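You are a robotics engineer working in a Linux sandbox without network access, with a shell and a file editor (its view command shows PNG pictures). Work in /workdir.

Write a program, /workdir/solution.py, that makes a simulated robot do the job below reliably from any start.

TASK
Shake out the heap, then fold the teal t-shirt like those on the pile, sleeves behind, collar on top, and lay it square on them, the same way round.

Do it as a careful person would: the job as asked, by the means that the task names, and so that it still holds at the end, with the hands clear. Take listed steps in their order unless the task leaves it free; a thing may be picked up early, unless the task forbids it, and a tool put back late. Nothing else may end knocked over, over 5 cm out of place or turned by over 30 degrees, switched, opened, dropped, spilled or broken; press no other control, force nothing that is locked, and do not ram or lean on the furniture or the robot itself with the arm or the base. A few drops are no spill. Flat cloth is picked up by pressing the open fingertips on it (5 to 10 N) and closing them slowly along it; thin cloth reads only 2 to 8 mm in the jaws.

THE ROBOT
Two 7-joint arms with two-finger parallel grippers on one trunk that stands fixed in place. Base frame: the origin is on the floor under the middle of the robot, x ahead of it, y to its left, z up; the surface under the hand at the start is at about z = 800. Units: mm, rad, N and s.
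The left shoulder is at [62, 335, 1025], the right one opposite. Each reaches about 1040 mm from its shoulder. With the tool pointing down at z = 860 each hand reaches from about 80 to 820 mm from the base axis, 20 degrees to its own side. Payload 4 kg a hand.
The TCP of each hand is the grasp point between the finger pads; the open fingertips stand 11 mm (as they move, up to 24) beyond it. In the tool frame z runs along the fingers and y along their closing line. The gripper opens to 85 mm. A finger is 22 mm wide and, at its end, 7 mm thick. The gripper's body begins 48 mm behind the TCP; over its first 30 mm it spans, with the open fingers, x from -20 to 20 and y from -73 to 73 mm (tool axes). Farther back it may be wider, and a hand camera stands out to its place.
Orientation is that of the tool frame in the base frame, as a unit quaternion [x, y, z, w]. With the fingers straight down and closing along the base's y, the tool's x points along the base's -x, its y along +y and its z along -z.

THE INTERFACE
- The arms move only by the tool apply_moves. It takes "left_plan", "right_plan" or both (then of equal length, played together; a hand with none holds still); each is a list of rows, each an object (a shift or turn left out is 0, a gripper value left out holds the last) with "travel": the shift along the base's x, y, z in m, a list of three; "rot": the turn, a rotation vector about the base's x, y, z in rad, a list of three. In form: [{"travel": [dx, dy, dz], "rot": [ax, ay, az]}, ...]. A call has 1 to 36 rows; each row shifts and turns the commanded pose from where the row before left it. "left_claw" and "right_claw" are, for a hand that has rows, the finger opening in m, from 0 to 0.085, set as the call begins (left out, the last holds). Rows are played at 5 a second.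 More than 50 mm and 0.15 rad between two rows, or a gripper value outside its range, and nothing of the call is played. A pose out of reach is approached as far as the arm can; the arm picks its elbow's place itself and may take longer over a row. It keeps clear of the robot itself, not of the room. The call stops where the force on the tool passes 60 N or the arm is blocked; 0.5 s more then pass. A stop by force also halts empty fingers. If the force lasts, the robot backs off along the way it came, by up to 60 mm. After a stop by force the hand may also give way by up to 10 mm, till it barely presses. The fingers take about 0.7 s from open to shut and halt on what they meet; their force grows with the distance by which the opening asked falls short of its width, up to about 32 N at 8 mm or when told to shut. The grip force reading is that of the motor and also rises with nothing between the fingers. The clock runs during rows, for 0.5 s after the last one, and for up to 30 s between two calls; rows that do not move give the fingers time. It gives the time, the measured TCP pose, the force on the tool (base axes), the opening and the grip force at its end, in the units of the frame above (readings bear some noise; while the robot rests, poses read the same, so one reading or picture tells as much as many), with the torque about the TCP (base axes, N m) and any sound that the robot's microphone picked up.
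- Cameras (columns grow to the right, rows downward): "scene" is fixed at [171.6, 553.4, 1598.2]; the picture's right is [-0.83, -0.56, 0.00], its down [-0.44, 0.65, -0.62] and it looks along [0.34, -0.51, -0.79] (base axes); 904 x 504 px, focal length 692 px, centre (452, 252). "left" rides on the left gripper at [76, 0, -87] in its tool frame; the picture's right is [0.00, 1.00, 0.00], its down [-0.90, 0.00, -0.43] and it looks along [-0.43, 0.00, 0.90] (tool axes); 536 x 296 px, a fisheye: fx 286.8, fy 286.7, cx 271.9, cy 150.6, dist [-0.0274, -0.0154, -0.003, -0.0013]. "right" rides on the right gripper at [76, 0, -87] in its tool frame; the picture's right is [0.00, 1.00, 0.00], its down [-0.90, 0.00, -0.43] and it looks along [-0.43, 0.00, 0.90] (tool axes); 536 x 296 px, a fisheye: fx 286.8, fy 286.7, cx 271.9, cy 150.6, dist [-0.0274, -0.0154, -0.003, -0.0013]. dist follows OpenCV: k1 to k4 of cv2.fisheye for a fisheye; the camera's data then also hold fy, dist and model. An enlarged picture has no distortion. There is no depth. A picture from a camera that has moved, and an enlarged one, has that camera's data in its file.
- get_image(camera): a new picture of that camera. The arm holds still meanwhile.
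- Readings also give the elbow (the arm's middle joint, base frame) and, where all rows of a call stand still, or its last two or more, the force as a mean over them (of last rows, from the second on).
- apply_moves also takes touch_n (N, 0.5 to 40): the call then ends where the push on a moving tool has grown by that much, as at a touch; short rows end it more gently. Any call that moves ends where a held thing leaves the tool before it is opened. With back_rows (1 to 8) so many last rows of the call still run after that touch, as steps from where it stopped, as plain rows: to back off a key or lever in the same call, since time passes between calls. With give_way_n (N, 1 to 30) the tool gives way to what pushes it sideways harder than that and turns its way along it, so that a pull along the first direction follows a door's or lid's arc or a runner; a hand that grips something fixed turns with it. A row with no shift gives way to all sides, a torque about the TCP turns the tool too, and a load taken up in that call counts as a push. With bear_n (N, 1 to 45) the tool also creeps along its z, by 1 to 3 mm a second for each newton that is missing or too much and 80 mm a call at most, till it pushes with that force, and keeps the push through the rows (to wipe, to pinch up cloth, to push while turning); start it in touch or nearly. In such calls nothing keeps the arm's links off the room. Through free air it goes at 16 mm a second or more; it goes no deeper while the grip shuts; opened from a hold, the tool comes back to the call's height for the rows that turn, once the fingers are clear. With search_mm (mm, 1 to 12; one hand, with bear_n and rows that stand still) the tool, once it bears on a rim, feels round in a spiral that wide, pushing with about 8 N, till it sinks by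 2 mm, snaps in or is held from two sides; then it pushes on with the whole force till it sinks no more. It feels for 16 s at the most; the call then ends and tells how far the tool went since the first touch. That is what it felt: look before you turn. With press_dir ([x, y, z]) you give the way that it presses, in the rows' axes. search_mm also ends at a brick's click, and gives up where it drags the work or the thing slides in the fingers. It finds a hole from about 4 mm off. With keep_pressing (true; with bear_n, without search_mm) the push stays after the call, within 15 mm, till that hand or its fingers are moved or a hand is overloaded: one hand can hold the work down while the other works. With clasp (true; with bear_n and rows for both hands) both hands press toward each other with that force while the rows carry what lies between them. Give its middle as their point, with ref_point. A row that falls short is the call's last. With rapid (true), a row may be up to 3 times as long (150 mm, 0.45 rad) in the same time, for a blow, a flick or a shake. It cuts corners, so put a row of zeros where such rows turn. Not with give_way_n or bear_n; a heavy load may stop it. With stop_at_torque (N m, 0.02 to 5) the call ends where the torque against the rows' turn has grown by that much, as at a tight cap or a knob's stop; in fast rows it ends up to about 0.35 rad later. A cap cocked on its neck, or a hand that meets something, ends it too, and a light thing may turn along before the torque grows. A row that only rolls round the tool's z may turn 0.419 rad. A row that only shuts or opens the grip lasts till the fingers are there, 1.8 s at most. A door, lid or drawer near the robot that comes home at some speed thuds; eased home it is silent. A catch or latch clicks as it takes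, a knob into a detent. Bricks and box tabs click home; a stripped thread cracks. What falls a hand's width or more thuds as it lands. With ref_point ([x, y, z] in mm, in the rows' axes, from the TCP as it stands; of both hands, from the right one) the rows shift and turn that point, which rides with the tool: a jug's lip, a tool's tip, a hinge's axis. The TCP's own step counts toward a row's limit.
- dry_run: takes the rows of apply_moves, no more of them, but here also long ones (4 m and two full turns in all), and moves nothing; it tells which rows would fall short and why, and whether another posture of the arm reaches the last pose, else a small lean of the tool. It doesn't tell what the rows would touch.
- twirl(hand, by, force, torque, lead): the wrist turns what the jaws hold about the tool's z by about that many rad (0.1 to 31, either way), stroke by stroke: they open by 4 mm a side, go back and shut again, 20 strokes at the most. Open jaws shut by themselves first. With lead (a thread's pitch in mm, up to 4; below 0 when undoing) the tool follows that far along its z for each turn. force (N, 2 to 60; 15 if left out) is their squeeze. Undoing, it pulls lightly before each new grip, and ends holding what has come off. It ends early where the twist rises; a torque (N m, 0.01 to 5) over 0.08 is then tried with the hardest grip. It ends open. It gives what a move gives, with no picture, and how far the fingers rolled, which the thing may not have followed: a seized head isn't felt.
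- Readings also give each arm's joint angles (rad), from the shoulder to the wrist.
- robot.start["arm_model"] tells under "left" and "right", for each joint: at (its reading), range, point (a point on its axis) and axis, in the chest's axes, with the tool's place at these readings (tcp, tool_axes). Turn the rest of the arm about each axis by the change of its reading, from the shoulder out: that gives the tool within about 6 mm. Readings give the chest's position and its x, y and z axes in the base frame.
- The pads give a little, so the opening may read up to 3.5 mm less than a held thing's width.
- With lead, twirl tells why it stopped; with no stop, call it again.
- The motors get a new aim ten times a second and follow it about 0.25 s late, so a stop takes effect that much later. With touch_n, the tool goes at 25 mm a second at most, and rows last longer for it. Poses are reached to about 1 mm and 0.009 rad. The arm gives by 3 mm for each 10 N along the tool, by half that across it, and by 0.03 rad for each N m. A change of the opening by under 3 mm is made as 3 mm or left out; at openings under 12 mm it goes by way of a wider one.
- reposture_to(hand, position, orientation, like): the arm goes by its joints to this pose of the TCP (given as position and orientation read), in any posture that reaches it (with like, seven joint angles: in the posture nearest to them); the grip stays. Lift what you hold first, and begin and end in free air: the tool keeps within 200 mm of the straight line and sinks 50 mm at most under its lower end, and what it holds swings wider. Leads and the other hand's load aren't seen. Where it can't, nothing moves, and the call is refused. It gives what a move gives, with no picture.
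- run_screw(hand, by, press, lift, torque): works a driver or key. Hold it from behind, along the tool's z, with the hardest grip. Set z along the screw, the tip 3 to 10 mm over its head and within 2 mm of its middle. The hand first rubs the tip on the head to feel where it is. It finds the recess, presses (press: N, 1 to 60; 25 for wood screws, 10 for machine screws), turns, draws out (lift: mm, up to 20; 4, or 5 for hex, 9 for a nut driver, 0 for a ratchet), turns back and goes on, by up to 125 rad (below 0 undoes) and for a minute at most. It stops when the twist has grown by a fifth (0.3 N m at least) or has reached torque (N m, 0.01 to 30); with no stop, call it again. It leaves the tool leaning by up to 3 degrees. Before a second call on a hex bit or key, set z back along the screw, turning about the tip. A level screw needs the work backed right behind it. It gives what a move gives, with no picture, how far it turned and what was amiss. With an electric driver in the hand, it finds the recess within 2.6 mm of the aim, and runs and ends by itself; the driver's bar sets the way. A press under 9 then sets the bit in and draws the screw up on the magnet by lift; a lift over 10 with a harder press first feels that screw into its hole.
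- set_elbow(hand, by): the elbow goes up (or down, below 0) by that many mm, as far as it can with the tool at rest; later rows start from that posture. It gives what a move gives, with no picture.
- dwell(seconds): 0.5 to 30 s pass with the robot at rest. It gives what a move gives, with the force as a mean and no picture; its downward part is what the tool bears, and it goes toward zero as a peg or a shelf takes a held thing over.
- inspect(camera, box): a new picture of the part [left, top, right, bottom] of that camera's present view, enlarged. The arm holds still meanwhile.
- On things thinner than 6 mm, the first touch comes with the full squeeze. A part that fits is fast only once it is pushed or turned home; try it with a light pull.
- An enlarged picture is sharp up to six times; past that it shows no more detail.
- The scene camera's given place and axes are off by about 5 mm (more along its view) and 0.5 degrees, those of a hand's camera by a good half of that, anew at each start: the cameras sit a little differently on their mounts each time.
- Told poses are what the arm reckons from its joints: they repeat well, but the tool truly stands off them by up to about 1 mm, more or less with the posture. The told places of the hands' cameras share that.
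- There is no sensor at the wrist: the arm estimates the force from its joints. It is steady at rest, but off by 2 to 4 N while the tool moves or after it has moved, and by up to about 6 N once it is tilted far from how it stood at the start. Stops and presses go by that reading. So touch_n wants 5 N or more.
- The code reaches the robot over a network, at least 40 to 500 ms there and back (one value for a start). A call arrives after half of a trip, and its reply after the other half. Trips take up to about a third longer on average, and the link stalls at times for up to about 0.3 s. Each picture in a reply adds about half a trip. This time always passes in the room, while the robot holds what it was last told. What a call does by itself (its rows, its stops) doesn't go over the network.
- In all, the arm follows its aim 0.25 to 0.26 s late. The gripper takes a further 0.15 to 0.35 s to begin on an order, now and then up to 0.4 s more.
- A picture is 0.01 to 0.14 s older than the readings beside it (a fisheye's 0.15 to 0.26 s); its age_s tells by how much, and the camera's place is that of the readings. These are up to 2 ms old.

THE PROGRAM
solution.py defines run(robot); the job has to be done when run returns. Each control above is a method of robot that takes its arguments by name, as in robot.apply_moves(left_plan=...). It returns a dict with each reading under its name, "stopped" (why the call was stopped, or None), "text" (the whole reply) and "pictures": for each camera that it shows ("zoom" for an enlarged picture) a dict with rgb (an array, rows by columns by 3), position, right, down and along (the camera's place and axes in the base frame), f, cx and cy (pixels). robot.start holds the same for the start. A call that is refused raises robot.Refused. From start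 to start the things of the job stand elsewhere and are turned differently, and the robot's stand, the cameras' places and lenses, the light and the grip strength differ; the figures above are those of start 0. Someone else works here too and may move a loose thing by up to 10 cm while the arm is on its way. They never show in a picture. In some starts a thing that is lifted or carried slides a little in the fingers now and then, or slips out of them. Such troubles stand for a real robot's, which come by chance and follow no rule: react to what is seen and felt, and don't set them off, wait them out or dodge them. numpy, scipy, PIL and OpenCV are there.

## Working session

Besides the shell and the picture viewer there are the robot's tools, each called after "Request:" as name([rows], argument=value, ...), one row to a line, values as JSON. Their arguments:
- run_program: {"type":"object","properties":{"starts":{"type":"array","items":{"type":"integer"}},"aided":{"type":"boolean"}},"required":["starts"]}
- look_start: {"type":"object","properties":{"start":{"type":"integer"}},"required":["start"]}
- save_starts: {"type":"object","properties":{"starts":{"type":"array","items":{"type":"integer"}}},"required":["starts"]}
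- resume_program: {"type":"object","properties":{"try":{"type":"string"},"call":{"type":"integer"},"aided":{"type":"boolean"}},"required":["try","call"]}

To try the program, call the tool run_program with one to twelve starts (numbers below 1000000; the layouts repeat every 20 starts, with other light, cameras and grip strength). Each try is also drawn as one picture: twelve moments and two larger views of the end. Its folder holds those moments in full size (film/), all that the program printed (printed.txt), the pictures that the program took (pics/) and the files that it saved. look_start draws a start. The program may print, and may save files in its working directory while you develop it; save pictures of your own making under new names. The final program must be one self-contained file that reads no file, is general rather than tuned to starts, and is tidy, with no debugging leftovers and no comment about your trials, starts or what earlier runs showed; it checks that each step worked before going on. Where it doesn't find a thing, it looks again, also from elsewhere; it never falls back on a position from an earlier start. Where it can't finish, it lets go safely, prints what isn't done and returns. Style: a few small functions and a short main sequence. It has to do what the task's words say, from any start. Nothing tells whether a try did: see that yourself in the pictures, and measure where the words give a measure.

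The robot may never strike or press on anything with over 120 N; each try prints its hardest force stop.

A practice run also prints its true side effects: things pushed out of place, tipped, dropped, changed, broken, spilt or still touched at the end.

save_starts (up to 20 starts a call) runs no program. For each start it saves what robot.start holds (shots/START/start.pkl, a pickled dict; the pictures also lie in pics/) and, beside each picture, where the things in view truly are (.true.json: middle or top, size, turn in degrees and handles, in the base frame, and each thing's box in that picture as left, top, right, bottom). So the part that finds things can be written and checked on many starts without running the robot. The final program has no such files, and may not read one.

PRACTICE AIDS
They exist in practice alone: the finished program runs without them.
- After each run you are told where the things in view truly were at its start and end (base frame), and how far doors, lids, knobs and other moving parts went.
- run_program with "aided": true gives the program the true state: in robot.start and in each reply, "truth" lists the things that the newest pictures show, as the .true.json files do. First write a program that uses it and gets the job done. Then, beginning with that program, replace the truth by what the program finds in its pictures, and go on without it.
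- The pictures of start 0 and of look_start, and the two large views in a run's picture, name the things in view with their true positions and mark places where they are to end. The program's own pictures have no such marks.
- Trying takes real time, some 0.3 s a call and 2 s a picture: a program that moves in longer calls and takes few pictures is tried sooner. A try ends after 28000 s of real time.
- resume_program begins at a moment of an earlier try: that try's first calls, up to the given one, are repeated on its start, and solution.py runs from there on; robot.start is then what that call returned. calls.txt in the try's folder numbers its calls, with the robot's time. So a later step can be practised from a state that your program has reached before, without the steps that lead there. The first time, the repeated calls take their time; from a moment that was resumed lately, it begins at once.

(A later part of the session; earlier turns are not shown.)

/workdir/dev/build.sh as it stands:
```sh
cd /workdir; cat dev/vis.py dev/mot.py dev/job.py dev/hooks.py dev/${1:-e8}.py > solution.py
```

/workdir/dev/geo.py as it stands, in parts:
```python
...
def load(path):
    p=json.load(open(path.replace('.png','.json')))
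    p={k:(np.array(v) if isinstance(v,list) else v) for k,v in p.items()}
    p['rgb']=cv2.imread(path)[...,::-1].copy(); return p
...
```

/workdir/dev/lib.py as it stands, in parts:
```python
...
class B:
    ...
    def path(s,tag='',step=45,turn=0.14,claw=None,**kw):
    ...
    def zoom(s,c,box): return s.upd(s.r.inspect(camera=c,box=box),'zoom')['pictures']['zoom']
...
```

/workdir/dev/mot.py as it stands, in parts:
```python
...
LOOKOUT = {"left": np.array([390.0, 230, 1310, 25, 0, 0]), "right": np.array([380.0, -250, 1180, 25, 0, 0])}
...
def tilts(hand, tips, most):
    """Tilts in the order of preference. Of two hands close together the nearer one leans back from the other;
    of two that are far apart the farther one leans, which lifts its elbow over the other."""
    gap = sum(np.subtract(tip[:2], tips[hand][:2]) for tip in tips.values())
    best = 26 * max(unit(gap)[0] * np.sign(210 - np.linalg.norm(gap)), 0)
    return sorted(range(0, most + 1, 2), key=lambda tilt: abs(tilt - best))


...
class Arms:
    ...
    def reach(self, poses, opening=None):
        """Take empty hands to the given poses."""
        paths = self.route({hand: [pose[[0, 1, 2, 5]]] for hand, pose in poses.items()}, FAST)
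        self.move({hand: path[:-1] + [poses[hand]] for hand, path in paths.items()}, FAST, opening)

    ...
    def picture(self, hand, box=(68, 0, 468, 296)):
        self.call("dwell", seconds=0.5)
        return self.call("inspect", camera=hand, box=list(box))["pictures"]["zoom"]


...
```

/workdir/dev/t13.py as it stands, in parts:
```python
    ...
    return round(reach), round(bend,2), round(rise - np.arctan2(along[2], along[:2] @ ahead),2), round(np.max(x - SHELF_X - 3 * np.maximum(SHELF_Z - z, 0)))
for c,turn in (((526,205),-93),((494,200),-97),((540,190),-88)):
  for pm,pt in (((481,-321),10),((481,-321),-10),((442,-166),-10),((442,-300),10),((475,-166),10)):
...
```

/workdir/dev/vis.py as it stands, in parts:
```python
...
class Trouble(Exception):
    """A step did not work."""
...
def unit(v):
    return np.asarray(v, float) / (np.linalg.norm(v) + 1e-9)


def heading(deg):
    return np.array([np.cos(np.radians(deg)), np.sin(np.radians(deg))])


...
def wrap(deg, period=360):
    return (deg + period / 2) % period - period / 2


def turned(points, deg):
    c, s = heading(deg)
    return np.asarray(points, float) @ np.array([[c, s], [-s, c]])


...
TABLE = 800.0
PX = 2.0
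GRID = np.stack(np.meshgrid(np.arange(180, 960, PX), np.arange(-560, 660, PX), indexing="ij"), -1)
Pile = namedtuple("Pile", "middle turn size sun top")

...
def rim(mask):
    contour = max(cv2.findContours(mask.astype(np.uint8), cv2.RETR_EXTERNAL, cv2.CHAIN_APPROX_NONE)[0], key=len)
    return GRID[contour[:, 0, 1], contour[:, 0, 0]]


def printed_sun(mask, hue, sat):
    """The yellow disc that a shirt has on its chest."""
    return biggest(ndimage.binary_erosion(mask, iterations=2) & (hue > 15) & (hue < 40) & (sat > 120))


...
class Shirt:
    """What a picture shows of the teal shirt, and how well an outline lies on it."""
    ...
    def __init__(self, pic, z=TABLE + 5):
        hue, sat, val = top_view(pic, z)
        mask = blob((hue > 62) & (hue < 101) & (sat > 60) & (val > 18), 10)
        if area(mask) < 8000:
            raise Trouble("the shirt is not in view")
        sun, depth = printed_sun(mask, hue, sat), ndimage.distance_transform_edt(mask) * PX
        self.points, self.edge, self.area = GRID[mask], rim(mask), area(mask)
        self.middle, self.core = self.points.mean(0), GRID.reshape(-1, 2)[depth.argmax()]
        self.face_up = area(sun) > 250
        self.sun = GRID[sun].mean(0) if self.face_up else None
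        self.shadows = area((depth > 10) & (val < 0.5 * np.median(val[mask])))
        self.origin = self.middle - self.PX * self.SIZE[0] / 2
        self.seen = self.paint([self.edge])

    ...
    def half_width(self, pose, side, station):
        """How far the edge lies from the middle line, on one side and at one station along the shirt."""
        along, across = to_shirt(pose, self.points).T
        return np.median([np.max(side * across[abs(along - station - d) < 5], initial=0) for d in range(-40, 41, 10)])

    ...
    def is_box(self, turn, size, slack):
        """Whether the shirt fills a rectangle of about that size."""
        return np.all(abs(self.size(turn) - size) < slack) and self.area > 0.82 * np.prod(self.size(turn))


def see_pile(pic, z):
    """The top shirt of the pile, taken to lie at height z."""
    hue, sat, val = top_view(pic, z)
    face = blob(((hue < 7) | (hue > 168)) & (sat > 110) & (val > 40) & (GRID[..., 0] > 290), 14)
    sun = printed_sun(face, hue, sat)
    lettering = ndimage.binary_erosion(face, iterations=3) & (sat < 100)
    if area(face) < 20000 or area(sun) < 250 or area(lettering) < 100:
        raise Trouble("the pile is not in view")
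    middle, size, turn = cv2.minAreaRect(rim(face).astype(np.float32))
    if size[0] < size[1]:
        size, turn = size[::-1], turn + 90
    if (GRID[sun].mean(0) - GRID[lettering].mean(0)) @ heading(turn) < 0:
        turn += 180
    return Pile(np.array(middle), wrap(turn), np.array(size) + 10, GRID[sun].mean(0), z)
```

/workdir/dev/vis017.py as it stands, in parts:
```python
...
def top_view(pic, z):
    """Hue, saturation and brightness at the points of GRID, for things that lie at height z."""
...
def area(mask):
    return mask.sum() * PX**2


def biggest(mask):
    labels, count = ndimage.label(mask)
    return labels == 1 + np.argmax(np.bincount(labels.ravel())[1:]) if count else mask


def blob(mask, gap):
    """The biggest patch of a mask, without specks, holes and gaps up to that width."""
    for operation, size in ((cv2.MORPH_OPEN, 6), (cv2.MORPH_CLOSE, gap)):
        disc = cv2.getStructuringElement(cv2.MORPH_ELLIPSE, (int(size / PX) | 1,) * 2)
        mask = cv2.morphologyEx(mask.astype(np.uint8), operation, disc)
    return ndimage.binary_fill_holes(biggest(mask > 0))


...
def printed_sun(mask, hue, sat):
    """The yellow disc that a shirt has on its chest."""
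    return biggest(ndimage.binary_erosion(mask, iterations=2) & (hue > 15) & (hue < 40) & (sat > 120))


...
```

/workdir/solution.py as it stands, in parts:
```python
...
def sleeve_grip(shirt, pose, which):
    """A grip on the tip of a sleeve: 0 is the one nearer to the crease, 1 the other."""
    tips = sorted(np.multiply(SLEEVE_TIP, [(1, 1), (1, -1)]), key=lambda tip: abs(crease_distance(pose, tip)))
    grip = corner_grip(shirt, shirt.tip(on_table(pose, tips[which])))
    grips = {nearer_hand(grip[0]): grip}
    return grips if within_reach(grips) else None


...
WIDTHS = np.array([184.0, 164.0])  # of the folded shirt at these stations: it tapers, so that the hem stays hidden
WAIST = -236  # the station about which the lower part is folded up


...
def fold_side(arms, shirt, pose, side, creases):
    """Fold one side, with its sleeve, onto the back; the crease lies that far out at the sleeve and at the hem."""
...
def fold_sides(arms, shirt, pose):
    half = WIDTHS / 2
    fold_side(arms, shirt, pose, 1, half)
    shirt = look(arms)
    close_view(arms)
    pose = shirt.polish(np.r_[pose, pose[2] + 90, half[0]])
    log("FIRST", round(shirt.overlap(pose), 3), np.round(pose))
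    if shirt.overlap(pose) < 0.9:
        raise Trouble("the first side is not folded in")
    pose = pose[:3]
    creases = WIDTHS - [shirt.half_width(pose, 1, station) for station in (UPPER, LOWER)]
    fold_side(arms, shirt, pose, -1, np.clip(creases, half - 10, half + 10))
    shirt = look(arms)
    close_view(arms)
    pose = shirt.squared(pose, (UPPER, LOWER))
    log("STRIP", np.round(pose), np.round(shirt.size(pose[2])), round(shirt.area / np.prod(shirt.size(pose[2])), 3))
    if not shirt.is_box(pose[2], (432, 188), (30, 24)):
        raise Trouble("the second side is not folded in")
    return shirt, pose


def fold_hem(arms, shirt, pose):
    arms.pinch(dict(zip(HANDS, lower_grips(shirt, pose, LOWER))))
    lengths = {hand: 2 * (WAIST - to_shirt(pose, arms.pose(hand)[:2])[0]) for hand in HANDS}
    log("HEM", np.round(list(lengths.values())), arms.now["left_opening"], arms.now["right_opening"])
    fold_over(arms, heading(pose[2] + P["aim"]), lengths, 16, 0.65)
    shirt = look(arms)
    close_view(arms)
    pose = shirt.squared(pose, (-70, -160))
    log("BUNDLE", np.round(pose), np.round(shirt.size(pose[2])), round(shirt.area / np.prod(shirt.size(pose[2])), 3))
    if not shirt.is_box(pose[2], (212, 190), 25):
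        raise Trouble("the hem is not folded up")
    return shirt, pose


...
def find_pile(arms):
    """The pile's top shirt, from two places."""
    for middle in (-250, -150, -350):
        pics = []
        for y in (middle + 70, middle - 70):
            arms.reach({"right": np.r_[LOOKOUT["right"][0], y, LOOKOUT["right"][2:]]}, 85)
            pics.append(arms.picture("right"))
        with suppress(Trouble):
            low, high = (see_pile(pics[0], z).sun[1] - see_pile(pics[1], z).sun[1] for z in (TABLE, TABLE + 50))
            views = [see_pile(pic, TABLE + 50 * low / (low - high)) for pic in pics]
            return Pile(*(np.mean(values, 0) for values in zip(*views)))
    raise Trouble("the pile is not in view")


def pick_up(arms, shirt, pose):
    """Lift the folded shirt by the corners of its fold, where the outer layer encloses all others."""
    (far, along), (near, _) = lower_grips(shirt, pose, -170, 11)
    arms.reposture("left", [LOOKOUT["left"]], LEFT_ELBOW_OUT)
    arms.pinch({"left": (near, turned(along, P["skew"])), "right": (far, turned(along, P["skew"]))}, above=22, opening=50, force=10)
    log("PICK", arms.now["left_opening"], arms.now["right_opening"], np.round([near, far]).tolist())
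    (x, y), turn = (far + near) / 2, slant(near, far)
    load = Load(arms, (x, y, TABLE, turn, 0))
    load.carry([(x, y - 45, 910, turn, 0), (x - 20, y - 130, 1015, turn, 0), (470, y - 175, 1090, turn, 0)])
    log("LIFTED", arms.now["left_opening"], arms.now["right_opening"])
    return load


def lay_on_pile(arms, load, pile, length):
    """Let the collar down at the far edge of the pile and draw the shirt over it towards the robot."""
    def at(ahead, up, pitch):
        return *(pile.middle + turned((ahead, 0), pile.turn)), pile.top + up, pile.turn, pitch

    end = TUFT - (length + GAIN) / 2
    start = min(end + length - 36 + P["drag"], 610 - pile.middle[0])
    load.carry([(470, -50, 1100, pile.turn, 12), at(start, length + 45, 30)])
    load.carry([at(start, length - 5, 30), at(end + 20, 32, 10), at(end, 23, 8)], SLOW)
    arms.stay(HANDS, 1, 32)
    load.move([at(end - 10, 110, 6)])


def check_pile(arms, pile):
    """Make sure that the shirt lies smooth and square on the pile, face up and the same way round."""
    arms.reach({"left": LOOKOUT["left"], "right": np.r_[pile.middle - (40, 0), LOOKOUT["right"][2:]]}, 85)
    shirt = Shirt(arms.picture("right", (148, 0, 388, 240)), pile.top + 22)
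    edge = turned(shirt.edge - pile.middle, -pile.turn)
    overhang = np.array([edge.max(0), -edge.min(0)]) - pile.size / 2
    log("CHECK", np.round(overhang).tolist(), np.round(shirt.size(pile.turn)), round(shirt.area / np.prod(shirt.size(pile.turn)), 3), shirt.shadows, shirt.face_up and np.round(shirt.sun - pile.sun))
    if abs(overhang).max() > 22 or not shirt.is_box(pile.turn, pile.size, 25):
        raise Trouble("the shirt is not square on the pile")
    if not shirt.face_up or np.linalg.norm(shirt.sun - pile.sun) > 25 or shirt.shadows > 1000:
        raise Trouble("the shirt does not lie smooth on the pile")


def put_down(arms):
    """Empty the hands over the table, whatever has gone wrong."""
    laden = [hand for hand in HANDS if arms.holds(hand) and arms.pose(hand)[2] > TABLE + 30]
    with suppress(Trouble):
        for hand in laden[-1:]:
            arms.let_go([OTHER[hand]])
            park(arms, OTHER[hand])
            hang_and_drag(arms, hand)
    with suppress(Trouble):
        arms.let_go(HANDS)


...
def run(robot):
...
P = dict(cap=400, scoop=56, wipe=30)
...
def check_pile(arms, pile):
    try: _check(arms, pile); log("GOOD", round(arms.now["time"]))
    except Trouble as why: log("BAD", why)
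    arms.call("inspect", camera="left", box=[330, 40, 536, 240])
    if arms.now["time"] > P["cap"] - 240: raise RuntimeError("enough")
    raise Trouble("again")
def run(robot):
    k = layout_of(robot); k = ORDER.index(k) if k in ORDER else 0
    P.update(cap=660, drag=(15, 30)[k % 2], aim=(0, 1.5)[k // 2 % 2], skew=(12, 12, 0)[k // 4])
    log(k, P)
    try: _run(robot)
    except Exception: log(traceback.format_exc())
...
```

```bash
cd /workdir; cat > dev/t20.py <<'E'
import sys,glob,os; sys.path.insert(0,'dev')
from geo import load,save
exec(open('dev/vis017.py').read())
rows=[]
for f in sorted(glob.glob('runs/01[67]_start*/pics/*zoom.png')):
    p=load(f)
    if p['position'][1]<100 or p['f']>400: continue
    hue,sat,val=top_view(p,805)
    cloth=(hue > 62) & (hue < 101) & (sat > 60) & (val > 18)
    mask=blob(cloth,10)
    if area(mask)<8000: continue
    sun=printed_sun(mask,hue,sat)
    pr=ndimage.binary_erosion(mask,iterations=3)&~cloth&(val>np.median(val[mask]))
    if area(pr)<300: continue
    ring=ndimage.binary_dilation(mask,iterations=20)&~ndimage.binary_dilation(mask,iterations=5)
    s2=pr&(hue>19)&(hue<45)&(sat>70)
    rows.append((int(area(pr)),int(area(sun)),int(area(biggest(s2))),int(area(mask)),np.percentile(hue[ring],[50,90]).tolist(),np.percentile(hue[sun],[10,50]).tolist() if sun.any() else None,f[5:]))
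rows.sort()
for r in rows: print(r)
E
python dev/t20.py
```

```text
(352, 0, 0, 58316, [14.0, 15.0], None, '017_start22/pics/242_zoom.png')
(372, 1172, 0, 39400, [16.0, 17.0], [21.0, 22.0], '016_start8/pics/025_zoom.png')
(480, 224, 396, 85356, [16.0, 17.0], [23.0, 24.0], '016_start19/pics/108_zoom.png')
(500, 0, 0, 70240, [16.0, 17.0], None, '016_start2/pics/076_zoom.png')
(508, 0, 0, 68252, [14.0, 15.0], None, '016_start6/pics/059_zoom.png')
(764, 488, 672, 79368, [15.0, 16.0], [22.0, 22.0], '016_start8/pics/125_zoom.png')
(856, 0, 0, 66188, [14.0, 15.0], None, '017_start22/pics/271_zoom.png')
(892, 0, 0, 48568, [16.0, 18.0], None, '016_start0/pics/025_zoom.png')
(1040, 164, 4, 36660, [14.0, 15.0], [21.0, 23.0], '016_start6/pics/025_zoom.png')
(1536, 0, 0, 45008, [14.0, 16.0], None, '017_start22/pics/025_zoom.png')
(1580, 0, 0, 47324, [14.0, 15.0], None, '017_start39/pics/025_zoom.png')
(1612, 0, 0, 63124, [14.0, 15.0], None, '017_start22/pics/059_zoom.png')
(1624, 0, 0, 44516, [16.0, 22.0], None, '016_start9/pics/025_zoom.png')
(1628, 1080, 1448, 64324, [16.0, 17.0], [23.0, 23.0], '016_start2/pics/108_zoom.png')
(1672, 0, 0, 59008, [15.0, 16.0], None, '017_start35/pics/059_zoom.png')
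(1700, 328, 0, 38904, [15.0, 15.0], [21.0, 22.0], '017_start26/pics/024_zoom.png')
(1708, 576, 752, 76188, [15.0, 16.0], [21.0, 21.0], '016_start8/pics/060_zoom.png')
(2108, 0, 32, 43412, [14.0, 15.0], None, '017_start30/pics/025_zoom.png')
(2164, 60, 112, 49228, [15.0, 16.0], [27.4, 32.0], '017_start28/pics/024_zoom.png')
(2284, 40, 72, 62024, [16.0, 17.0], [22.9, 23.0], '016_start0/pics/059_zoom.png')
(2376, 324, 488, 67600, [14.0, 15.0], [21.0, 21.0], '017_start22/pics/300_zoom.png')
(2396, 0, 0, 111092, [15.0, 16.0], None, '016_start8/pics/141_zoom.png')
(2460, 100, 344, 46004, [15.0, 16.0], [23.0, 23.0], '016_start4/pics/025_zoom.png')
(2528, 0, 84, 46960, [15.0, 16.0], None, '016_start7/pics/025_zoom.png')
(2584, 0, 0, 62872, [15.0, 16.0], None, '017_start28/pics/058_zoom.png')
(3064, 280, 396, 46080, [16.0, 18.0], [23.0, 24.0], '016_start2/pics/024_zoom.png')
(3720, 1852, 2276, 75200, [14.0, 15.0], [21.0, 21.0], '017_start22/pics/327_zoom.png')
(4564, 2060, 2668, 106912, [15.0, 15.0], [23.0, 24.0], '017_start32/pics/190_zoom.png')
(5600, 1732, 2400, 56672, [15.0, 16.0], [21.0, 22.0], '017_start32/pics/025_zoom.png')
(5712, 1716, 2316, 58632, [16.0, 17.0], [23.0, 25.0], '016_start19/pics/058_zoom.png')
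(6064, 1944, 2488, 87476, [15.0, 15.0], [22.0, 22.0], '017_start37/pics/273_zoom.png')
(6080, 2004, 2472, 81124, [15.0, 15.0], [22.0, 22.0], '017_start35/pics/077_zoom.png')
(6316, 2008, 2492, 116040, [15.0, 15.0], [22.0, 22.0], '017_start35/pics/096_zoom.png')
(6348, 1680, 2304, 129544, [16.0, 17.0], [26.0, 27.0], '016_start19/pics/128_zoom.png')
(6364, 1936, 2444, 56012, [16.0, 18.0], [22.300000000000004, 24.0], '016_start19/pics/024_zoom.png')
(6432, 2008, 2564, 93704, [16.0, 17.0], [23.0, 24.0], '016_start2/pics/169_zoom.png')
(6520, 1964, 2488, 129236, [15.0, 16.0], [22.0, 23.0], '017_start37/pics/289_zoom.png')
(6528, 2064, 2508, 134552, [15.0, 16.0], [22.0, 22.0], '016_start4/pics/098_zoom.png')
(6616, 2132, 2604, 127680, [15.0, 16.0], [21.0, 22.0], '016_start4/pics/079_zoom.png')
(6628, 1940, 2516, 130512, [16.0, 17.0], [24.0, 24.0], '016_start2/pics/187_zoom.png')
(6828, 2144, 2660, 104480, [14.0, 15.0], [21.0, 21.0], '017_start22/pics/077_zoom.png')
(6864, 2140, 2620, 142148, [14.0, 15.0], [21.0, 22.0], '017_start22/pics/096_zoom.png')
(6952, 2084, 2732, 105316, [15.0, 15.0], [21.0, 22.0], '017_start32/pics/109_zoom.png')
(7012, 1916, 2448, 138384, [14.0, 15.0], [23.0, 25.0], '017_start30/pics/080_zoom.png')
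(7172, 2132, 2692, 103992, [14.0, 14.0], [21.0, 21.0], '017_start30/pics/061_zoom.png')
(7304, 2084, 2652, 138036, [15.0, 15.0], [23.0, 24.0], '017_start32/pics/127_zoom.png')
(7380, 2092, 2672, 143960, [15.0, 15.0], [23.0, 24.0], '017_start32/pics/207_zoom.png')
(7392, 2292, 2816, 50564, [16.0, 17.0], [22.0, 23.0], '017_start35/pics/204_zoom.png')
(7400, 2080, 2592, 47720, [17.0, 19.0], [24.0, 24.0], '017_start38/pics/162_zoom.png')
(7424, 1976, 2524, 49676, [16.0, 111.0], [24.0, 28.0], '017_start36/pics/164_zoom.png')
(7472, 2032, 2644, 45220, [13.0, 19.0], [23.0, 24.0], '017_start38/pics/167_zoom.png')
(7496, 2228, 2880, 49648, [15.0, 17.0], [22.0, 23.0], '017_start35/pics/209_zoom.png')
(7508, 2140, 2612, 50464, [16.0, 111.0], [25.0, 26.0], '017_start36/pics/291_zoom.png')
(7788, 2724, 3280, 45816, [17.0, 19.0], [24.0, 24.0], '017_start38/pics/305_zoom.png')
(7820, 2208, 2960, 48800, [15.0, 16.0], [23.0, 24.0], '017_start30/pics/346_zoom.png')
(8052, 2248, 3040, 53196, [18.0, 109.0], [26.0, 29.0], '017_start31/pics/160_zoom.png')
(8176, 2548, 3036, 55544, [15.0, 17.0], [21.0, 23.0], '017_start22/pics/191_zoom.png')
(8260, 2528, 3120, 54856, [15.0, 17.0], [21.0, 23.0], '017_start22/pics/196_zoom.png')
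(8316, 1340, 2948, 48564, [16.0, 20.0], [23.0, 25.0], '017_start26/pics/339_zoom.png')
(8524, 1220, 2760, 50164, [16.0, 17.0], [25.0, 26.0], '017_start28/pics/215_zoom.png')
(8588, 244, 2648, 51732, [15.0, 16.0], [24.0, 25.0], '017_start39/pics/159_zoom.png')
(8664, 1592, 3000, 45888, [15.0, 16.0], [23.0, 25.0], '017_start39/pics/314_zoom.png')
(8668, 2756, 3320, 51284, [15.0, 16.0], [21.0, 25.0], '017_start32/pics/297_zoom.png')
(8692, 1340, 2780, 49828, [15.0, 17.0], [25.0, 26.0], '017_start28/pics/221_zoom.png')
(8716, 2596, 3212, 52080, [17.0, 110.0], [22.0, 25.0], '017_start37/pics/162_zoom.png')
(8764, 492, 2624, 51056, [15.0, 16.0], [24.0, 26.0], '017_start39/pics/164_zoom.png')
(8840, 2420, 3012, 46708, [15.0, 16.0], [23.0, 25.0], '017_start30/pics/176_zoom.png')
(9044, 348, 2880, 42656, [14.0, 19.0], [29.0, 30.0], '017_start30/pics/181_zoom.png')
(9132, 1152, 3172, 48404, [16.0, 111.0], [24.0, 25.0], '017_start26/pics/186_zoom.png')
(9252, 3332, 3972, 52772, [16.0, 110.0], [22.0, 22.0], '017_start33/pics/142_zoom.png')
```

```bash
cd /workdir; python - <<'E'
import re
s=open('dev/vis.py').read()
s=s.replace('Pile = namedtuple("Pile", "middle turn size sun top")','Pile = namedtuple("Pile", "middle turn size motif top")')
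s=s.replace('''def printed_sun(mask, hue, sat):
    """The yellow disc that a shirt has on its chest."""
    return biggest(ndimage.binary_erosion(mask, iterations=2) & (hue > 15) & (hue < 40) & (sat > 120))
''','''def is_red(hue, sat, val):
    return ((hue < 9) | (hue > 168)) & (sat > 110) & (val > 40) & (GRID[..., 0] > 290)


def motif_on(shirt, cloth, val):
    """The print on a shirt's chest, a yellow sun over white letters: lighter than the cloth and not of its colour."""
    return ndimage.binary_erosion(shirt, iterations=3) & ~cloth & (val > np.median(val[shirt]))
''')
s=s.replace('''        mask = blob((hue > 62) & (hue < 101) & (sat > 60) & (val > 18), 10)
''','''        teal = (hue > 62) & (hue < 101) & (sat > 60) & (val > 18)
        mask = blob(teal, 10)
''')
s=s.replace('''        sun, depth = printed_sun(mask, hue, sat), ndimage.distance_transform_edt(mask) * PX
''','''        motif, depth = motif_on(mask, teal, val), ndimage.distance_transform_edt(mask) * PX
''')
s=s.replace('''        self.face_up = area(sun) > 250
        self.sun = GRID[sun].mean(0) if self.face_up else None
        self.shadows = area((depth > 10) & (val < 0.5 * np.median(val[mask])))
''','''        self.face_up = area(motif & (hue > 18) & (hue < 45) & (sat > 70)) > 250
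        self.motif = GRID[motif].mean(0) if self.face_up else None
        self.shadows = GRID[(depth > 10) & (val < 0.6 * np.median(val[mask]))]
        self.red = area(biggest(is_red(hue, sat, val)))
''')
i=s.index('def see_pile')
s=s[:i]+'''def see_pile(pic, z):
    """The top shirt of the pile, taken to lie at height z. Its print lies off the middle, away from the collar."""
    hue, sat, val = top_view(pic, z)
    red = is_red(hue, sat, val)
    face = blob(red, 14)
    if area(face) < 20000 or area(motif_on(face, red, val)) < 1500:
        raise Trouble("the pile is not in view")
    motif = GRID[motif_on(face, red, val)].mean(0)
    middle, size, turn = cv2.minAreaRect(rim(face).astype(np.float32))
    if size[0] < size[1]:
        size, turn = size[::-1], turn + 90
    if (motif - middle) @ heading(turn) > 0:
        turn += 180
    return Pile(np.array(middle), wrap(turn), np.array(size) + 10, motif, z)
'''
open('dev/vis.py','w').write(s)
E
cat > dev/t21.py <<'E'
import sys,glob,os,re; sys.path.insert(0,'dev')
from geo import load,save
exec(open('dev/vis.py').read())
for d in sorted(glob.glob('runs/01[67]_start*')):
    fs=sorted(glob.glob(d+'/pics/*zoom.png')); ps=[load(f) for f in fs]; pile=None
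    for i,(a,b) in enumerate(zip(ps,ps[1:])):
        if abs(a['position'][1]+180)<15 and abs(b['position'][1]+320)<15 and a['f']<400:
            pics=[a,b]
            low, high = (see_pile(pics[0], z).motif[1] - see_pile(pics[1], z).motif[1] for z in (TABLE, TABLE + 50))
            views = [see_pile(pic, TABLE + 50 * low / (low - high)) for pic in pics]
            pile=Pile(*(np.mean(values, 0) for values in zip(*views)))
        if b['position'][1]<-100 and b['f']>400:
            shirt=Shirt(b,pile.top+22)
            loc=lambda p: turned(p-pile.middle,-pile.turn)
            edge=loc(shirt.edge); over=np.array([edge.max(0),-edge.min(0)])-pile.size/2
            mid=(edge.max(0)+edge.min(0))/2
            pose=np.r_[pile.middle+turned(mid,pile.turn),pile.turn]
            w=np.array([[shirt.half_width(pose,s,st) for st in (-100,)] for s in (1,-1)]).ravel()
            pts=loc(shirt.points)-mid
            prof=np.array([[np.max(s*pts[abs(pts[:,0]-x)<3,1]) for x in range(-80,81,4)] for s in (1,-1)])
            sh=loc(shirt.shadows)-mid
            print(d[5:],os.path.basename(fs[i+1])[:3],'pile',np.round(pile.middle),round(pile.turn,1),np.round(pile.size),round(pile.top),'over',np.round(over).ravel().astype(int),'mot',np.round(loc(shirt.motif)-mid),'fill',round(shirt.area/np.prod(shirt.size(pile.turn)),3),'prot',np.round(prof.max(1)-np.median(prof,1)),'sh',int((sh[:,0]<40).sum()*4),'red',shirt.red)
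E
python dev/t21.py; grep -h -i "pile\|red" runs/017_start38/*.txt | grep -v "^#" | head
```

```text
016_start0 189 pile [ 436. -257.] -0.6 [225. 187.] 846 over [ 4  8  9 -5] mot [-21.   3.] fill 0.856 prot [5. 4.] sh 0 red 12.0
016_start14 146 pile [ 459. -231.] 9.2 [227. 189.] 842 over [ 4 13 -8  1] mot [-29.  -7.] fill 0.846 prot [11.  7.] sh 0 red 0.0
016_start3 145 pile [ 458. -213.] -2.0 [227. 190.] 839 over [ 3  8 -5 -2] mot [-28.  -0.] fill 0.888 prot [6. 4.] sh 0 red 0.0
016_start4 192 pile [ 461. -306.] -5.6 [227. 190.] 839 over [ 13   9 -13  -5] mot [-25.  -8.] fill 0.874 prot [6. 4.] sh 0 red 216.0
016_start5 144 pile [ 442. -217.] -1.2 [227. 190.] 845 over [ 3 13 -6 -3] mot [-28.  -2.] fill 0.884 prot [9. 5.] sh 0 red 0.0
016_start6 160 pile [ 463. -302.] -0.6 [228. 188.] 842 over [-6 13 -2 -9] mot [-34.   3.] fill 0.874 prot [5. 5.] sh 0 red 344.0
016_start7 162 pile [ 451. -214.] 0.0 [224. 189.] 845 over [ 3 18  7 -5] mot [-26. -12.] fill 0.818 prot [18.  4.] sh 80 red 20.0
016_start9 177 pile [ 469. -170.] 4.2 [227. 192.] 851 over [ 6  5 -6  8] mot [-21. -13.] fill 0.884 prot [6. 6.] sh 8 red 0.0
017_start22 190 pile [ 467. -245.] -1.2 [229. 190.] 849 over [12  9 -5  6] mot [-23.  -3.] fill 0.895 prot [5. 3.] sh 0 red 8.0
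017_start26 185 pile [ 462. -299.] -1.2 [226. 187.] 843 over [ 10   7 -15  -5] mot [-26.   3.] fill 0.867 prot [5. 7.] sh 0 red 584.0
017_start26 338 pile [ 462. -300.] -1.2 [226. 188.] 842 over [  5  20  -1 -16] mot [-30.  -9.] fill 0.851 prot [9. 3.] sh 128 red 868.0
017_start28 214 pile [ 467. -250.] 0.0 [225. 188.] 845 over [ 10  12 -19  10] mot [-24. -15.] fill 0.871 prot [ 8. 10.] sh 108 red 840.0
017_start30 175 pile [ 448. -265.] 2.9 [228. 190.] 840 over [ 18  -1 -24   8] mot [-18.  -6.] fill 0.882 prot [6. 1.] sh 0 red 2084.0
017_start30 345 pile [ 447. -264.] 2.3 [226. 190.] 840 over [ 24   0 -25  17] mot [-27.  -7.] fill 0.851 prot [4. 8.] sh 12 red 2156.0
017_start31 159 pile [ 451. -313.] 8.9 [228. 189.] 843 over [ 6  8 -3 -6] mot [-25.   7.] fill 0.892 prot [3. 4.] sh 0 red 4.0
017_start32 296 pile [ 444. -211.] 2.1 [226. 190.] 846 over [  6  22  -4 -16] mot [-29.   1.] fill 0.859 prot [9. 6.] sh 32 red 1240.0
017_start33 141 pile [ 475. -285.] 0.6 [228. 191.] 838 over [ 8  1 -1  4] mot [-24.  -7.] fill 0.893 prot [5. 7.] sh 0 red 0.0
017_start33 297 pile [ 475. -284.] 0.6 [228. 189.] 841 over [ 6 13 -6  8] mot [-17. -27.] fill 0.806 prot [15.  6.] sh 48 red 420.0
017_start35 203 pile [ 455. -246.] 8.5 [227. 191.] 844 over [ 5  9 -8  4] mot [-23.  -6.] fill 0.881 prot [8. 6.] sh 228 red 0.0
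017_start36 163 pile [ 455. -309.] 11.1 [228. 189.] 844 over [ 1  9 -6 -2] mot [-23.  -6.] fill 0.886 prot [7. 4.] sh 0 red 0.0
017_start36 290 pile [ 455. -309.] 10.9 [228. 189.] 843 over [ 0 12 -7  4] mot [-27. -14.] fill 0.873 prot [10.  7.] sh 0 red 0.0
017_start37 161 pile [ 456. -319.] 0.0 [226. 188.] 842 over [ 7 15 -7 -5] mot [-17.   3.] fill 0.902 prot [10.  2.] sh 0 red 0.0
017_start38 161 pile [ 445. -250.] -0.6 [225. 189.] 845 over [-34  13  20  -2] mot [-35. -12.] fill 0.852 prot [9. 7.] sh 88 red 4044.0
017_start38 304 pile [ 445. -249.] -0.6 [226. 190.] 844 over [ -9  11  -2 -14] mot [-33. -11.] fill 0.882 prot [9. 3.] sh 0 red 736.0
017_start39 158 pile [ 444. -207.] 0.6 [226. 189.] 849 over [ 4  9 -3  9] mot [-26.  -6.] fill 0.866 prot [ 2. 11.] sh 0 red 8.0
017_start39 313 pile [ 445. -207.] 0.6 [228. 190.] 845 over [ 11  21 -25 -17] mot [-19. -24.] fill 0.859 prot [12.  1.] sh 24 red 3000.0
PILE [[445.2, -249.7], -0.6, [224.6, 187.0], [435.0, -248.6], 843.4]
BAD the shirt is not square on the pile
PILE [[445.2, -248.7], -0.6, [224.6, 189.0], [434.7, -248.3], 842.7]
    check_pile(arms, pile)
  File "solution.py", line 960, in check_pile
```

```bash
cd /workdir; python - <<'E'
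import re
s=open('dev/job.py').read()
s=''.join(l for l in s.splitlines(True) if not re.match(r'\s*(log|close_view)\(',l))
s=s.replace('''WAIST = -236  # the station about which the lower part is folded up
''','''FIRST_CREASES = (98, 80)  # at these stations; the sleeve draws its end of the crease in a little
WAIST = -236  # the station about which the lower part is folded up
''')
s=s.replace('''    fold_side(arms, shirt, pose, 1, half)
''','''    fold_side(arms, shirt, pose, 1, FIRST_CREASES)
''')
s=s.replace('heading(pose[2] + P["aim"])','heading(pose[2] + 2)')
s=s.replace('''{"left": (near, turned(along, P["skew"])), "right": (far, turned(along, P["skew"]))}''','''{"left": (near, along), "right": (far, along)}''')
s=s.replace('end + length - 36 + P["drag"]','end + length - 20')
s=s.replace('''see_pile(pics[0], z).sun[1] - see_pile(pics[1], z).sun[1] for''','''see_pile(pics[0], z).motif[1] - see_pile(pics[1], z).motif[1] for''')
i,j=s.index('def check_pile'),s.index('def put_down')
s=s[:i]+'''def check_pile(arms, pile):
    """Make sure that the shirt lies smooth and square on the pile, face up and the same way round."""
    arms.reach({"left": LOOKOUT["left"], "right": np.r_[pile.middle - (40, 0), LOOKOUT["right"][2:]]}, 85)
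    shirt = Shirt(arms.picture("right", (148, 0, 388, 240)), pile.top + 22)
    if not shirt.face_up:
        raise Trouble("the shirt lies on its face")
    edge, motif, shadows = (turned(points - pile.middle, -pile.turn)
                            for points in (shirt.edge, shirt.motif, shirt.shadows))
    low, high = edge.min(0), edge.max(0)
    along, across = motif - (low + high) / 2
    flanks = [side * edge[(abs(edge[:, 0]) < 80) & (side * edge[:, 1] > 0), 1] for side in (1, -1)]
    if np.abs([high - pile.size / 2, low + pile.size / 2]).max() > 21 or shirt.red_beside > 3500:
        raise Trouble("the shirt is not square on the pile")
    if not shirt.is_box(pile.turn, pile.size, 23) or max(flank.max() - np.median(flank) for flank in flanks) > 13:
        raise Trouble("the shirt is not folded like the others")
    if along > 0 or abs(across) > 14:
        raise Trouble("the collar is not in its place")
    if area(shadows[:, 0] < 40) > 150:
        raise Trouble("the shirt does not lie smooth")


'''+s[j:]
open('dev/job.py','w').write(s)
v=open('dev/vis.py').read()
v=v.replace('self.red = area','self.red_beside = area')
open('dev/vis.py','w').write(v)
m=open('dev/mot.py').read()
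m=m.replace('''    best = 26 * max(unit(gap)[0] * np.sign(210 - np.linalg.norm(gap)), 0)
    return sorted(range(0, most + 1, 2), key=lambda tilt: abs(tilt - best))
''','''    lean = max(26, 0.4 * (tips[hand][0] - 385)) if np.linalg.norm(gap) < 210 else -26
    return sorted(range(0, most + 1, 2), key=lambda tilt: abs(tilt - lean * unit(gap)[0]))
''')
open('dev/mot.py','w').write(m)
E
cat dev/vis.py dev/mot.py dev/job.py > solution.py; grep -n 'P\[\|log(\|close_view\|\.sun' solution.py; python -m pyflakes solution.py; awk 'length>120' solution.py; wc -l solution.py
cat > dev/t8.py <<'E'
import sys,glob,os; sys.path.insert(0,'/workdir/dev'); sys.path.insert(0,'/workdir')
from geo import load,save
from fake import Fake
import solution
from solution import *
os.chdir('/tmp')
class F(Fake):
    seq=[7,72,90,103,116,135,129,132,162]
    def inspect(s,camera,box):
        print('pic',s.seq[0],round(s.s['time']))
        return dict(s.s,pictures={'zoom':load(f'/workdir/runs/011_start5/pics/{s.seq.pop(0):03d}_zoom.png')})
solution.shake_out=lambda *a:None; Shirt.is_box=lambda *a:True
solution.run(F(5))
E
python dev/t8.py 2>&1 | tail -20
sed -i 's/^P.update.*$//; s/S.log=lambda \*a:S._LOG.append(..); S.debug_view=lambda a:None/pass/; s/((540,190),-88))/((540,190),-88),((558,190),-90))/' dev/t13.py; python dev/t13.py
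```

```text
    sleeve = len(pose) > 3 and fit > 0.82 and done.count("sleeve") < 2 and sleeve_grip(shirt, pose, done.count("sleeve"))
909 solution.py
pic 7 1
pic 72 2
pic 90 28
pic 103 43
pic 116 57
pic 135 72
pic 129 73
pic 132 75
pic 162 98
The teal shirt lies folded on the pile.
[ 391. -274.  979.   11.  -27.  -80.] [ 416. -416.  978.   10.  -21.  -80.]
(526, 205) (481, -321) 10 []
(526, 205) (481, -321) -10 [('p', (601, -342, 1099, -10, 30), (33.0,))]
(526, 205) (442, -166) -10 []
(526, 205) (442, -300) 10 []
(526, 205) (475, -166) 10 []
[ 391. -274.  978.   10.  -23.  -80.] [ 417. -416.  977.    9.  -15.  -80.]
(494, 200) (481, -321) 10 []
(494, 200) (481, -321) -10 [('p', (601, -342, 1099, -10, 30), (36.0,))]
(494, 200) (442, -166) -10 []
(494, 200) (442, -300) 10 []
(494, 200) (475, -166) 10 []
[ 391. -273.  980.   12.  -32.  -80.] [ 417. -416.  978.    9.  -19.  -80.]
(540, 190) (481, -321) 10 []
(540, 190) (481, -321) -10 []
(540, 190) (442, -166) -10 []
(540, 190) (442, -300) 10 []
(540, 190) (475, -166) 10 []
[ 391. -273.  981.   13.  -36.  -80.] [ 416. -416.  978.   10.  -23.  -80.]
(558, 190) (481, -321) 10 []
(558, 190) (481, -321) -10 []
(558, 190) (442, -166) -10 []
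(558, 190) (442, -300) 10 []
(558, 190) (475, -166) 10 []
python3.13: No module named pyflakes
```

```bash
cd /workdir; python - <<'E'
s=open('dev/job.py').read()
s=s.replace('''    sleeve = len(pose) > 3 and fit > 0.82 and done.count("sleeve") < 2 and sleeve_grip(shirt, pose, done.count("sleeve"))
''','''    sleeves = done.count("sleeve")
    sleeve = len(pose) > 3 and fit > 0.82 and sleeves < 2 and sleeve_grip(shirt, pose, sleeves)
''')
open('dev/job.py','w').write(s)
E
cat dev/vis.py dev/mot.py dev/job.py > solution.py
cat > dev/t22.py <<'E'
import sys,glob,os,re; sys.path.insert(0,'dev'); sys.path.insert(0,'.')
from geo import load,save
from solution import *
class A:
    def reach(s,*a): pass
    def picture(s,*a): return s.pics.pop(0)
arms=A()
for d in sorted(glob.glob(f'runs/{sys.argv[1]}_start*'),key=lambda d:(d[:9],int(d.split('start')[1]))):
    fs=sorted(glob.glob(d+'/pics/*zoom.png')); ps=[load(f) for f in fs]; pile=None
    for i,(a,b) in enumerate(zip(ps,ps[1:])):
        if abs(a['position'][1]+180)<15 and abs(b['position'][1]+320)<15 and a['f']<400:
            arms.pics=[a,b]; pile=find_pile(arms)
        if b['position'][1]<-100 and b['f']>400:
            shirt=Shirt(b,pile.top+22)
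            loc=lambda p: turned(p-pile.middle,-pile.turn)
            edge=loc(shirt.edge); over=np.array([edge.max(0),-edge.min(0)])-pile.size/2
            mid=(edge.max(0)+edge.min(0))/2
            flanks = [side * edge[(abs(edge[:, 0]) < 80) & (side * edge[:, 1] > 0), 1] for side in (1, -1)]
            arms.pics=[b]
            try: check_pile(arms,pile); res='OK'
            except Trouble as w: res=str(w)
            print(d[5:],os.path.basename(fs[i+1])[:3],np.round(pile.middle).astype(int),round(pile.turn,1),round(pile.top),'over',np.round(over).ravel().astype(int),'mot',np.round(loc(shirt.motif)-mid) if shirt.face_up else None,'fill',round(shirt.area/np.prod(shirt.size(pile.turn)),3),'prot',[round(f.max()-np.median(f)) for f in flanks],'sh',int((loc(shirt.shadows)[:,0]<40).sum()*4),'red',int(shirt.red_beside),res)
E
python dev/t22.py '01[67]'; python dev/t8.py | tail -1
python - <<'E'
import ast,re
src=open('/workdir/solution.py').read(); t=ast.parse(src)
names=[n.name for n in ast.walk(t) if isinstance(n,(ast.FunctionDef,ast.ClassDef))]
for n in t.body:
    if isinstance(n,ast.Assign):
        names+= [x.id for tg in n.targets for x in ast.walk(tg) if isinstance(x,ast.Name)]
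print([n for n in names if len(re.findall(r'\b'+n+r'\b',src))<2])
E
```

```text
016_start0 189 [ 436 -257] -0.6 846 over [ 4  8  9 -5] mot [-21.   3.] fill 0.856 prot [5, 3] sh 0 red 12 OK
016_start3 145 [ 458 -213] -2.0 839 over [ 3  8 -5 -2] mot [-28.  -0.] fill 0.888 prot [7, 4] sh 0 red 0 OK
016_start4 192 [ 461 -306] -5.6 839 over [ 13   9 -13  -5] mot [-25.  -8.] fill 0.874 prot [10, 4] sh 0 red 216 OK
016_start5 144 [ 442 -217] -1.2 845 over [ 3 13 -6 -3] mot [-28.  -2.] fill 0.884 prot [9, 7] sh 0 red 0 OK
016_start6 160 [ 463 -302] -0.6 842 over [-6 13 -2 -9] mot [-34.   3.] fill 0.874 prot [5, 5] sh 0 red 344 OK
016_start7 162 [ 451 -214] 0.0 845 over [ 3 18  7 -5] mot [-26. -12.] fill 0.818 prot [18, 4] sh 80 red 20 the shirt is not folded like the others
016_start9 177 [ 469 -170] 4.2 851 over [ 6  5 -6  8] mot [-21. -13.] fill 0.884 prot [6, 7] sh 8 red 0 OK
016_start14 146 [ 459 -231] 9.2 842 over [ 4 13 -8  1] mot [-29.  -7.] fill 0.846 prot [13, 7] sh 0 red 0 the shirt is not folded like the others
017_start22 190 [ 467 -245] -1.2 849 over [12  9 -5  6] mot [-23.  -3.] fill 0.895 prot [5, 5] sh 0 red 8 OK
017_start26 185 [ 462 -299] -1.2 843 over [ 10   7 -15  -5] mot [-26.   3.] fill 0.867 prot [5, 9] sh 0 red 584 OK
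017_start26 338 [ 462 -300] -1.2 842 over [  5  20  -1 -16] mot [-30.  -9.] fill 0.851 prot [9, 3] sh 128 red 868 OK
017_start28 214 [ 467 -250] 0.0 845 over [ 10  12 -19  10] mot [-24. -15.] fill 0.871 prot [8, 12] sh 76 red 840 the collar is not in its place
017_start30 175 [ 448 -265] 2.9 840 over [ 18  -1 -24   8] mot [-18.  -6.] fill 0.882 prot [8, 2] sh 0 red 2084 the shirt is not square on the pile
017_start30 345 [ 447 -264] 2.3 840 over [ 24   0 -25  17] mot [-27.  -7.] fill 0.851 prot [5, 8] sh 12 red 2156 the shirt is not square on the pile
017_start31 159 [ 451 -313] 8.9 843 over [ 6  8 -3 -6] mot [-25.   7.] fill 0.892 prot [3, 4] sh 0 red 4 OK
017_start32 296 [ 444 -211] 2.1 846 over [  6  22  -4 -16] mot [-29.   1.] fill 0.859 prot [10, 6] sh 32 red 1240 the shirt is not square on the pile
017_start33 141 [ 475 -285] 0.6 838 over [ 8  1 -1  4] mot [-24.  -7.] fill 0.893 prot [6, 9] sh 0 red 0 OK
017_start33 297 [ 475 -284] 0.6 841 over [ 6 13 -6  8] mot [-17. -27.] fill 0.806 prot [17, 8] sh 20 red 420 the shirt is not folded like the others
017_start35 203 [ 455 -246] 8.5 844 over [ 5  9 -8  4] mot [-23.  -6.] fill 0.881 prot [8, 7] sh 228 red 0 the shirt does not lie smooth
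017_start36 163 [ 455 -309] 11.1 844 over [ 1  9 -6 -2] mot [-23.  -6.] fill 0.886 prot [7, 5] sh 0 red 0 OK
017_start36 290 [ 455 -309] 10.9 843 over [ 0 12 -7  4] mot [-27. -14.] fill 0.873 prot [10, 6] sh 0 red 0 the collar is not in its place
017_start37 161 [ 456 -319] 0.0 842 over [ 7 15 -7 -5] mot [-17.   3.] fill 0.902 prot [10, 2] sh 0 red 0 OK
017_start38 161 [ 445 -250] -0.6 845 over [-34  13  20  -2] mot [-35. -12.] fill 0.852 prot [13, 11] sh 168 red 4044 the shirt is not square on the pile
017_start38 304 [ 445 -249] -0.6 844 over [ -9  11  -2 -14] mot [-33. -11.] fill 0.882 prot [9, 3] sh 0 red 736 OK
017_start39 158 [ 444 -207] 0.6 849 over [ 4  9 -3  9] mot [-26.  -6.] fill 0.866 prot [2, 13] sh 0 red 8 OK
017_start39 313 [ 445 -207] 0.6 845 over [ 11  21 -25 -17] mot [-19. -24.] fill 0.859 prot [14, 1] sh 24 red 3000 the shirt is not square on the pile
The teal shirt lies folded on the pile.
['run']
```

```bash
cd /workdir; sed -i 's/if area(shadows\[:, 0\] < 40) > 150:/if area(shadows[:, 0] < 40) > 100:/' dev/job.py; cat dev/vis.py dev/mot.py dev/job.py > solution.py; python dev/t8.py | tail -1; cp solution.py dev/sol018.py
```

```text
The teal shirt lies folded on the pile.
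```

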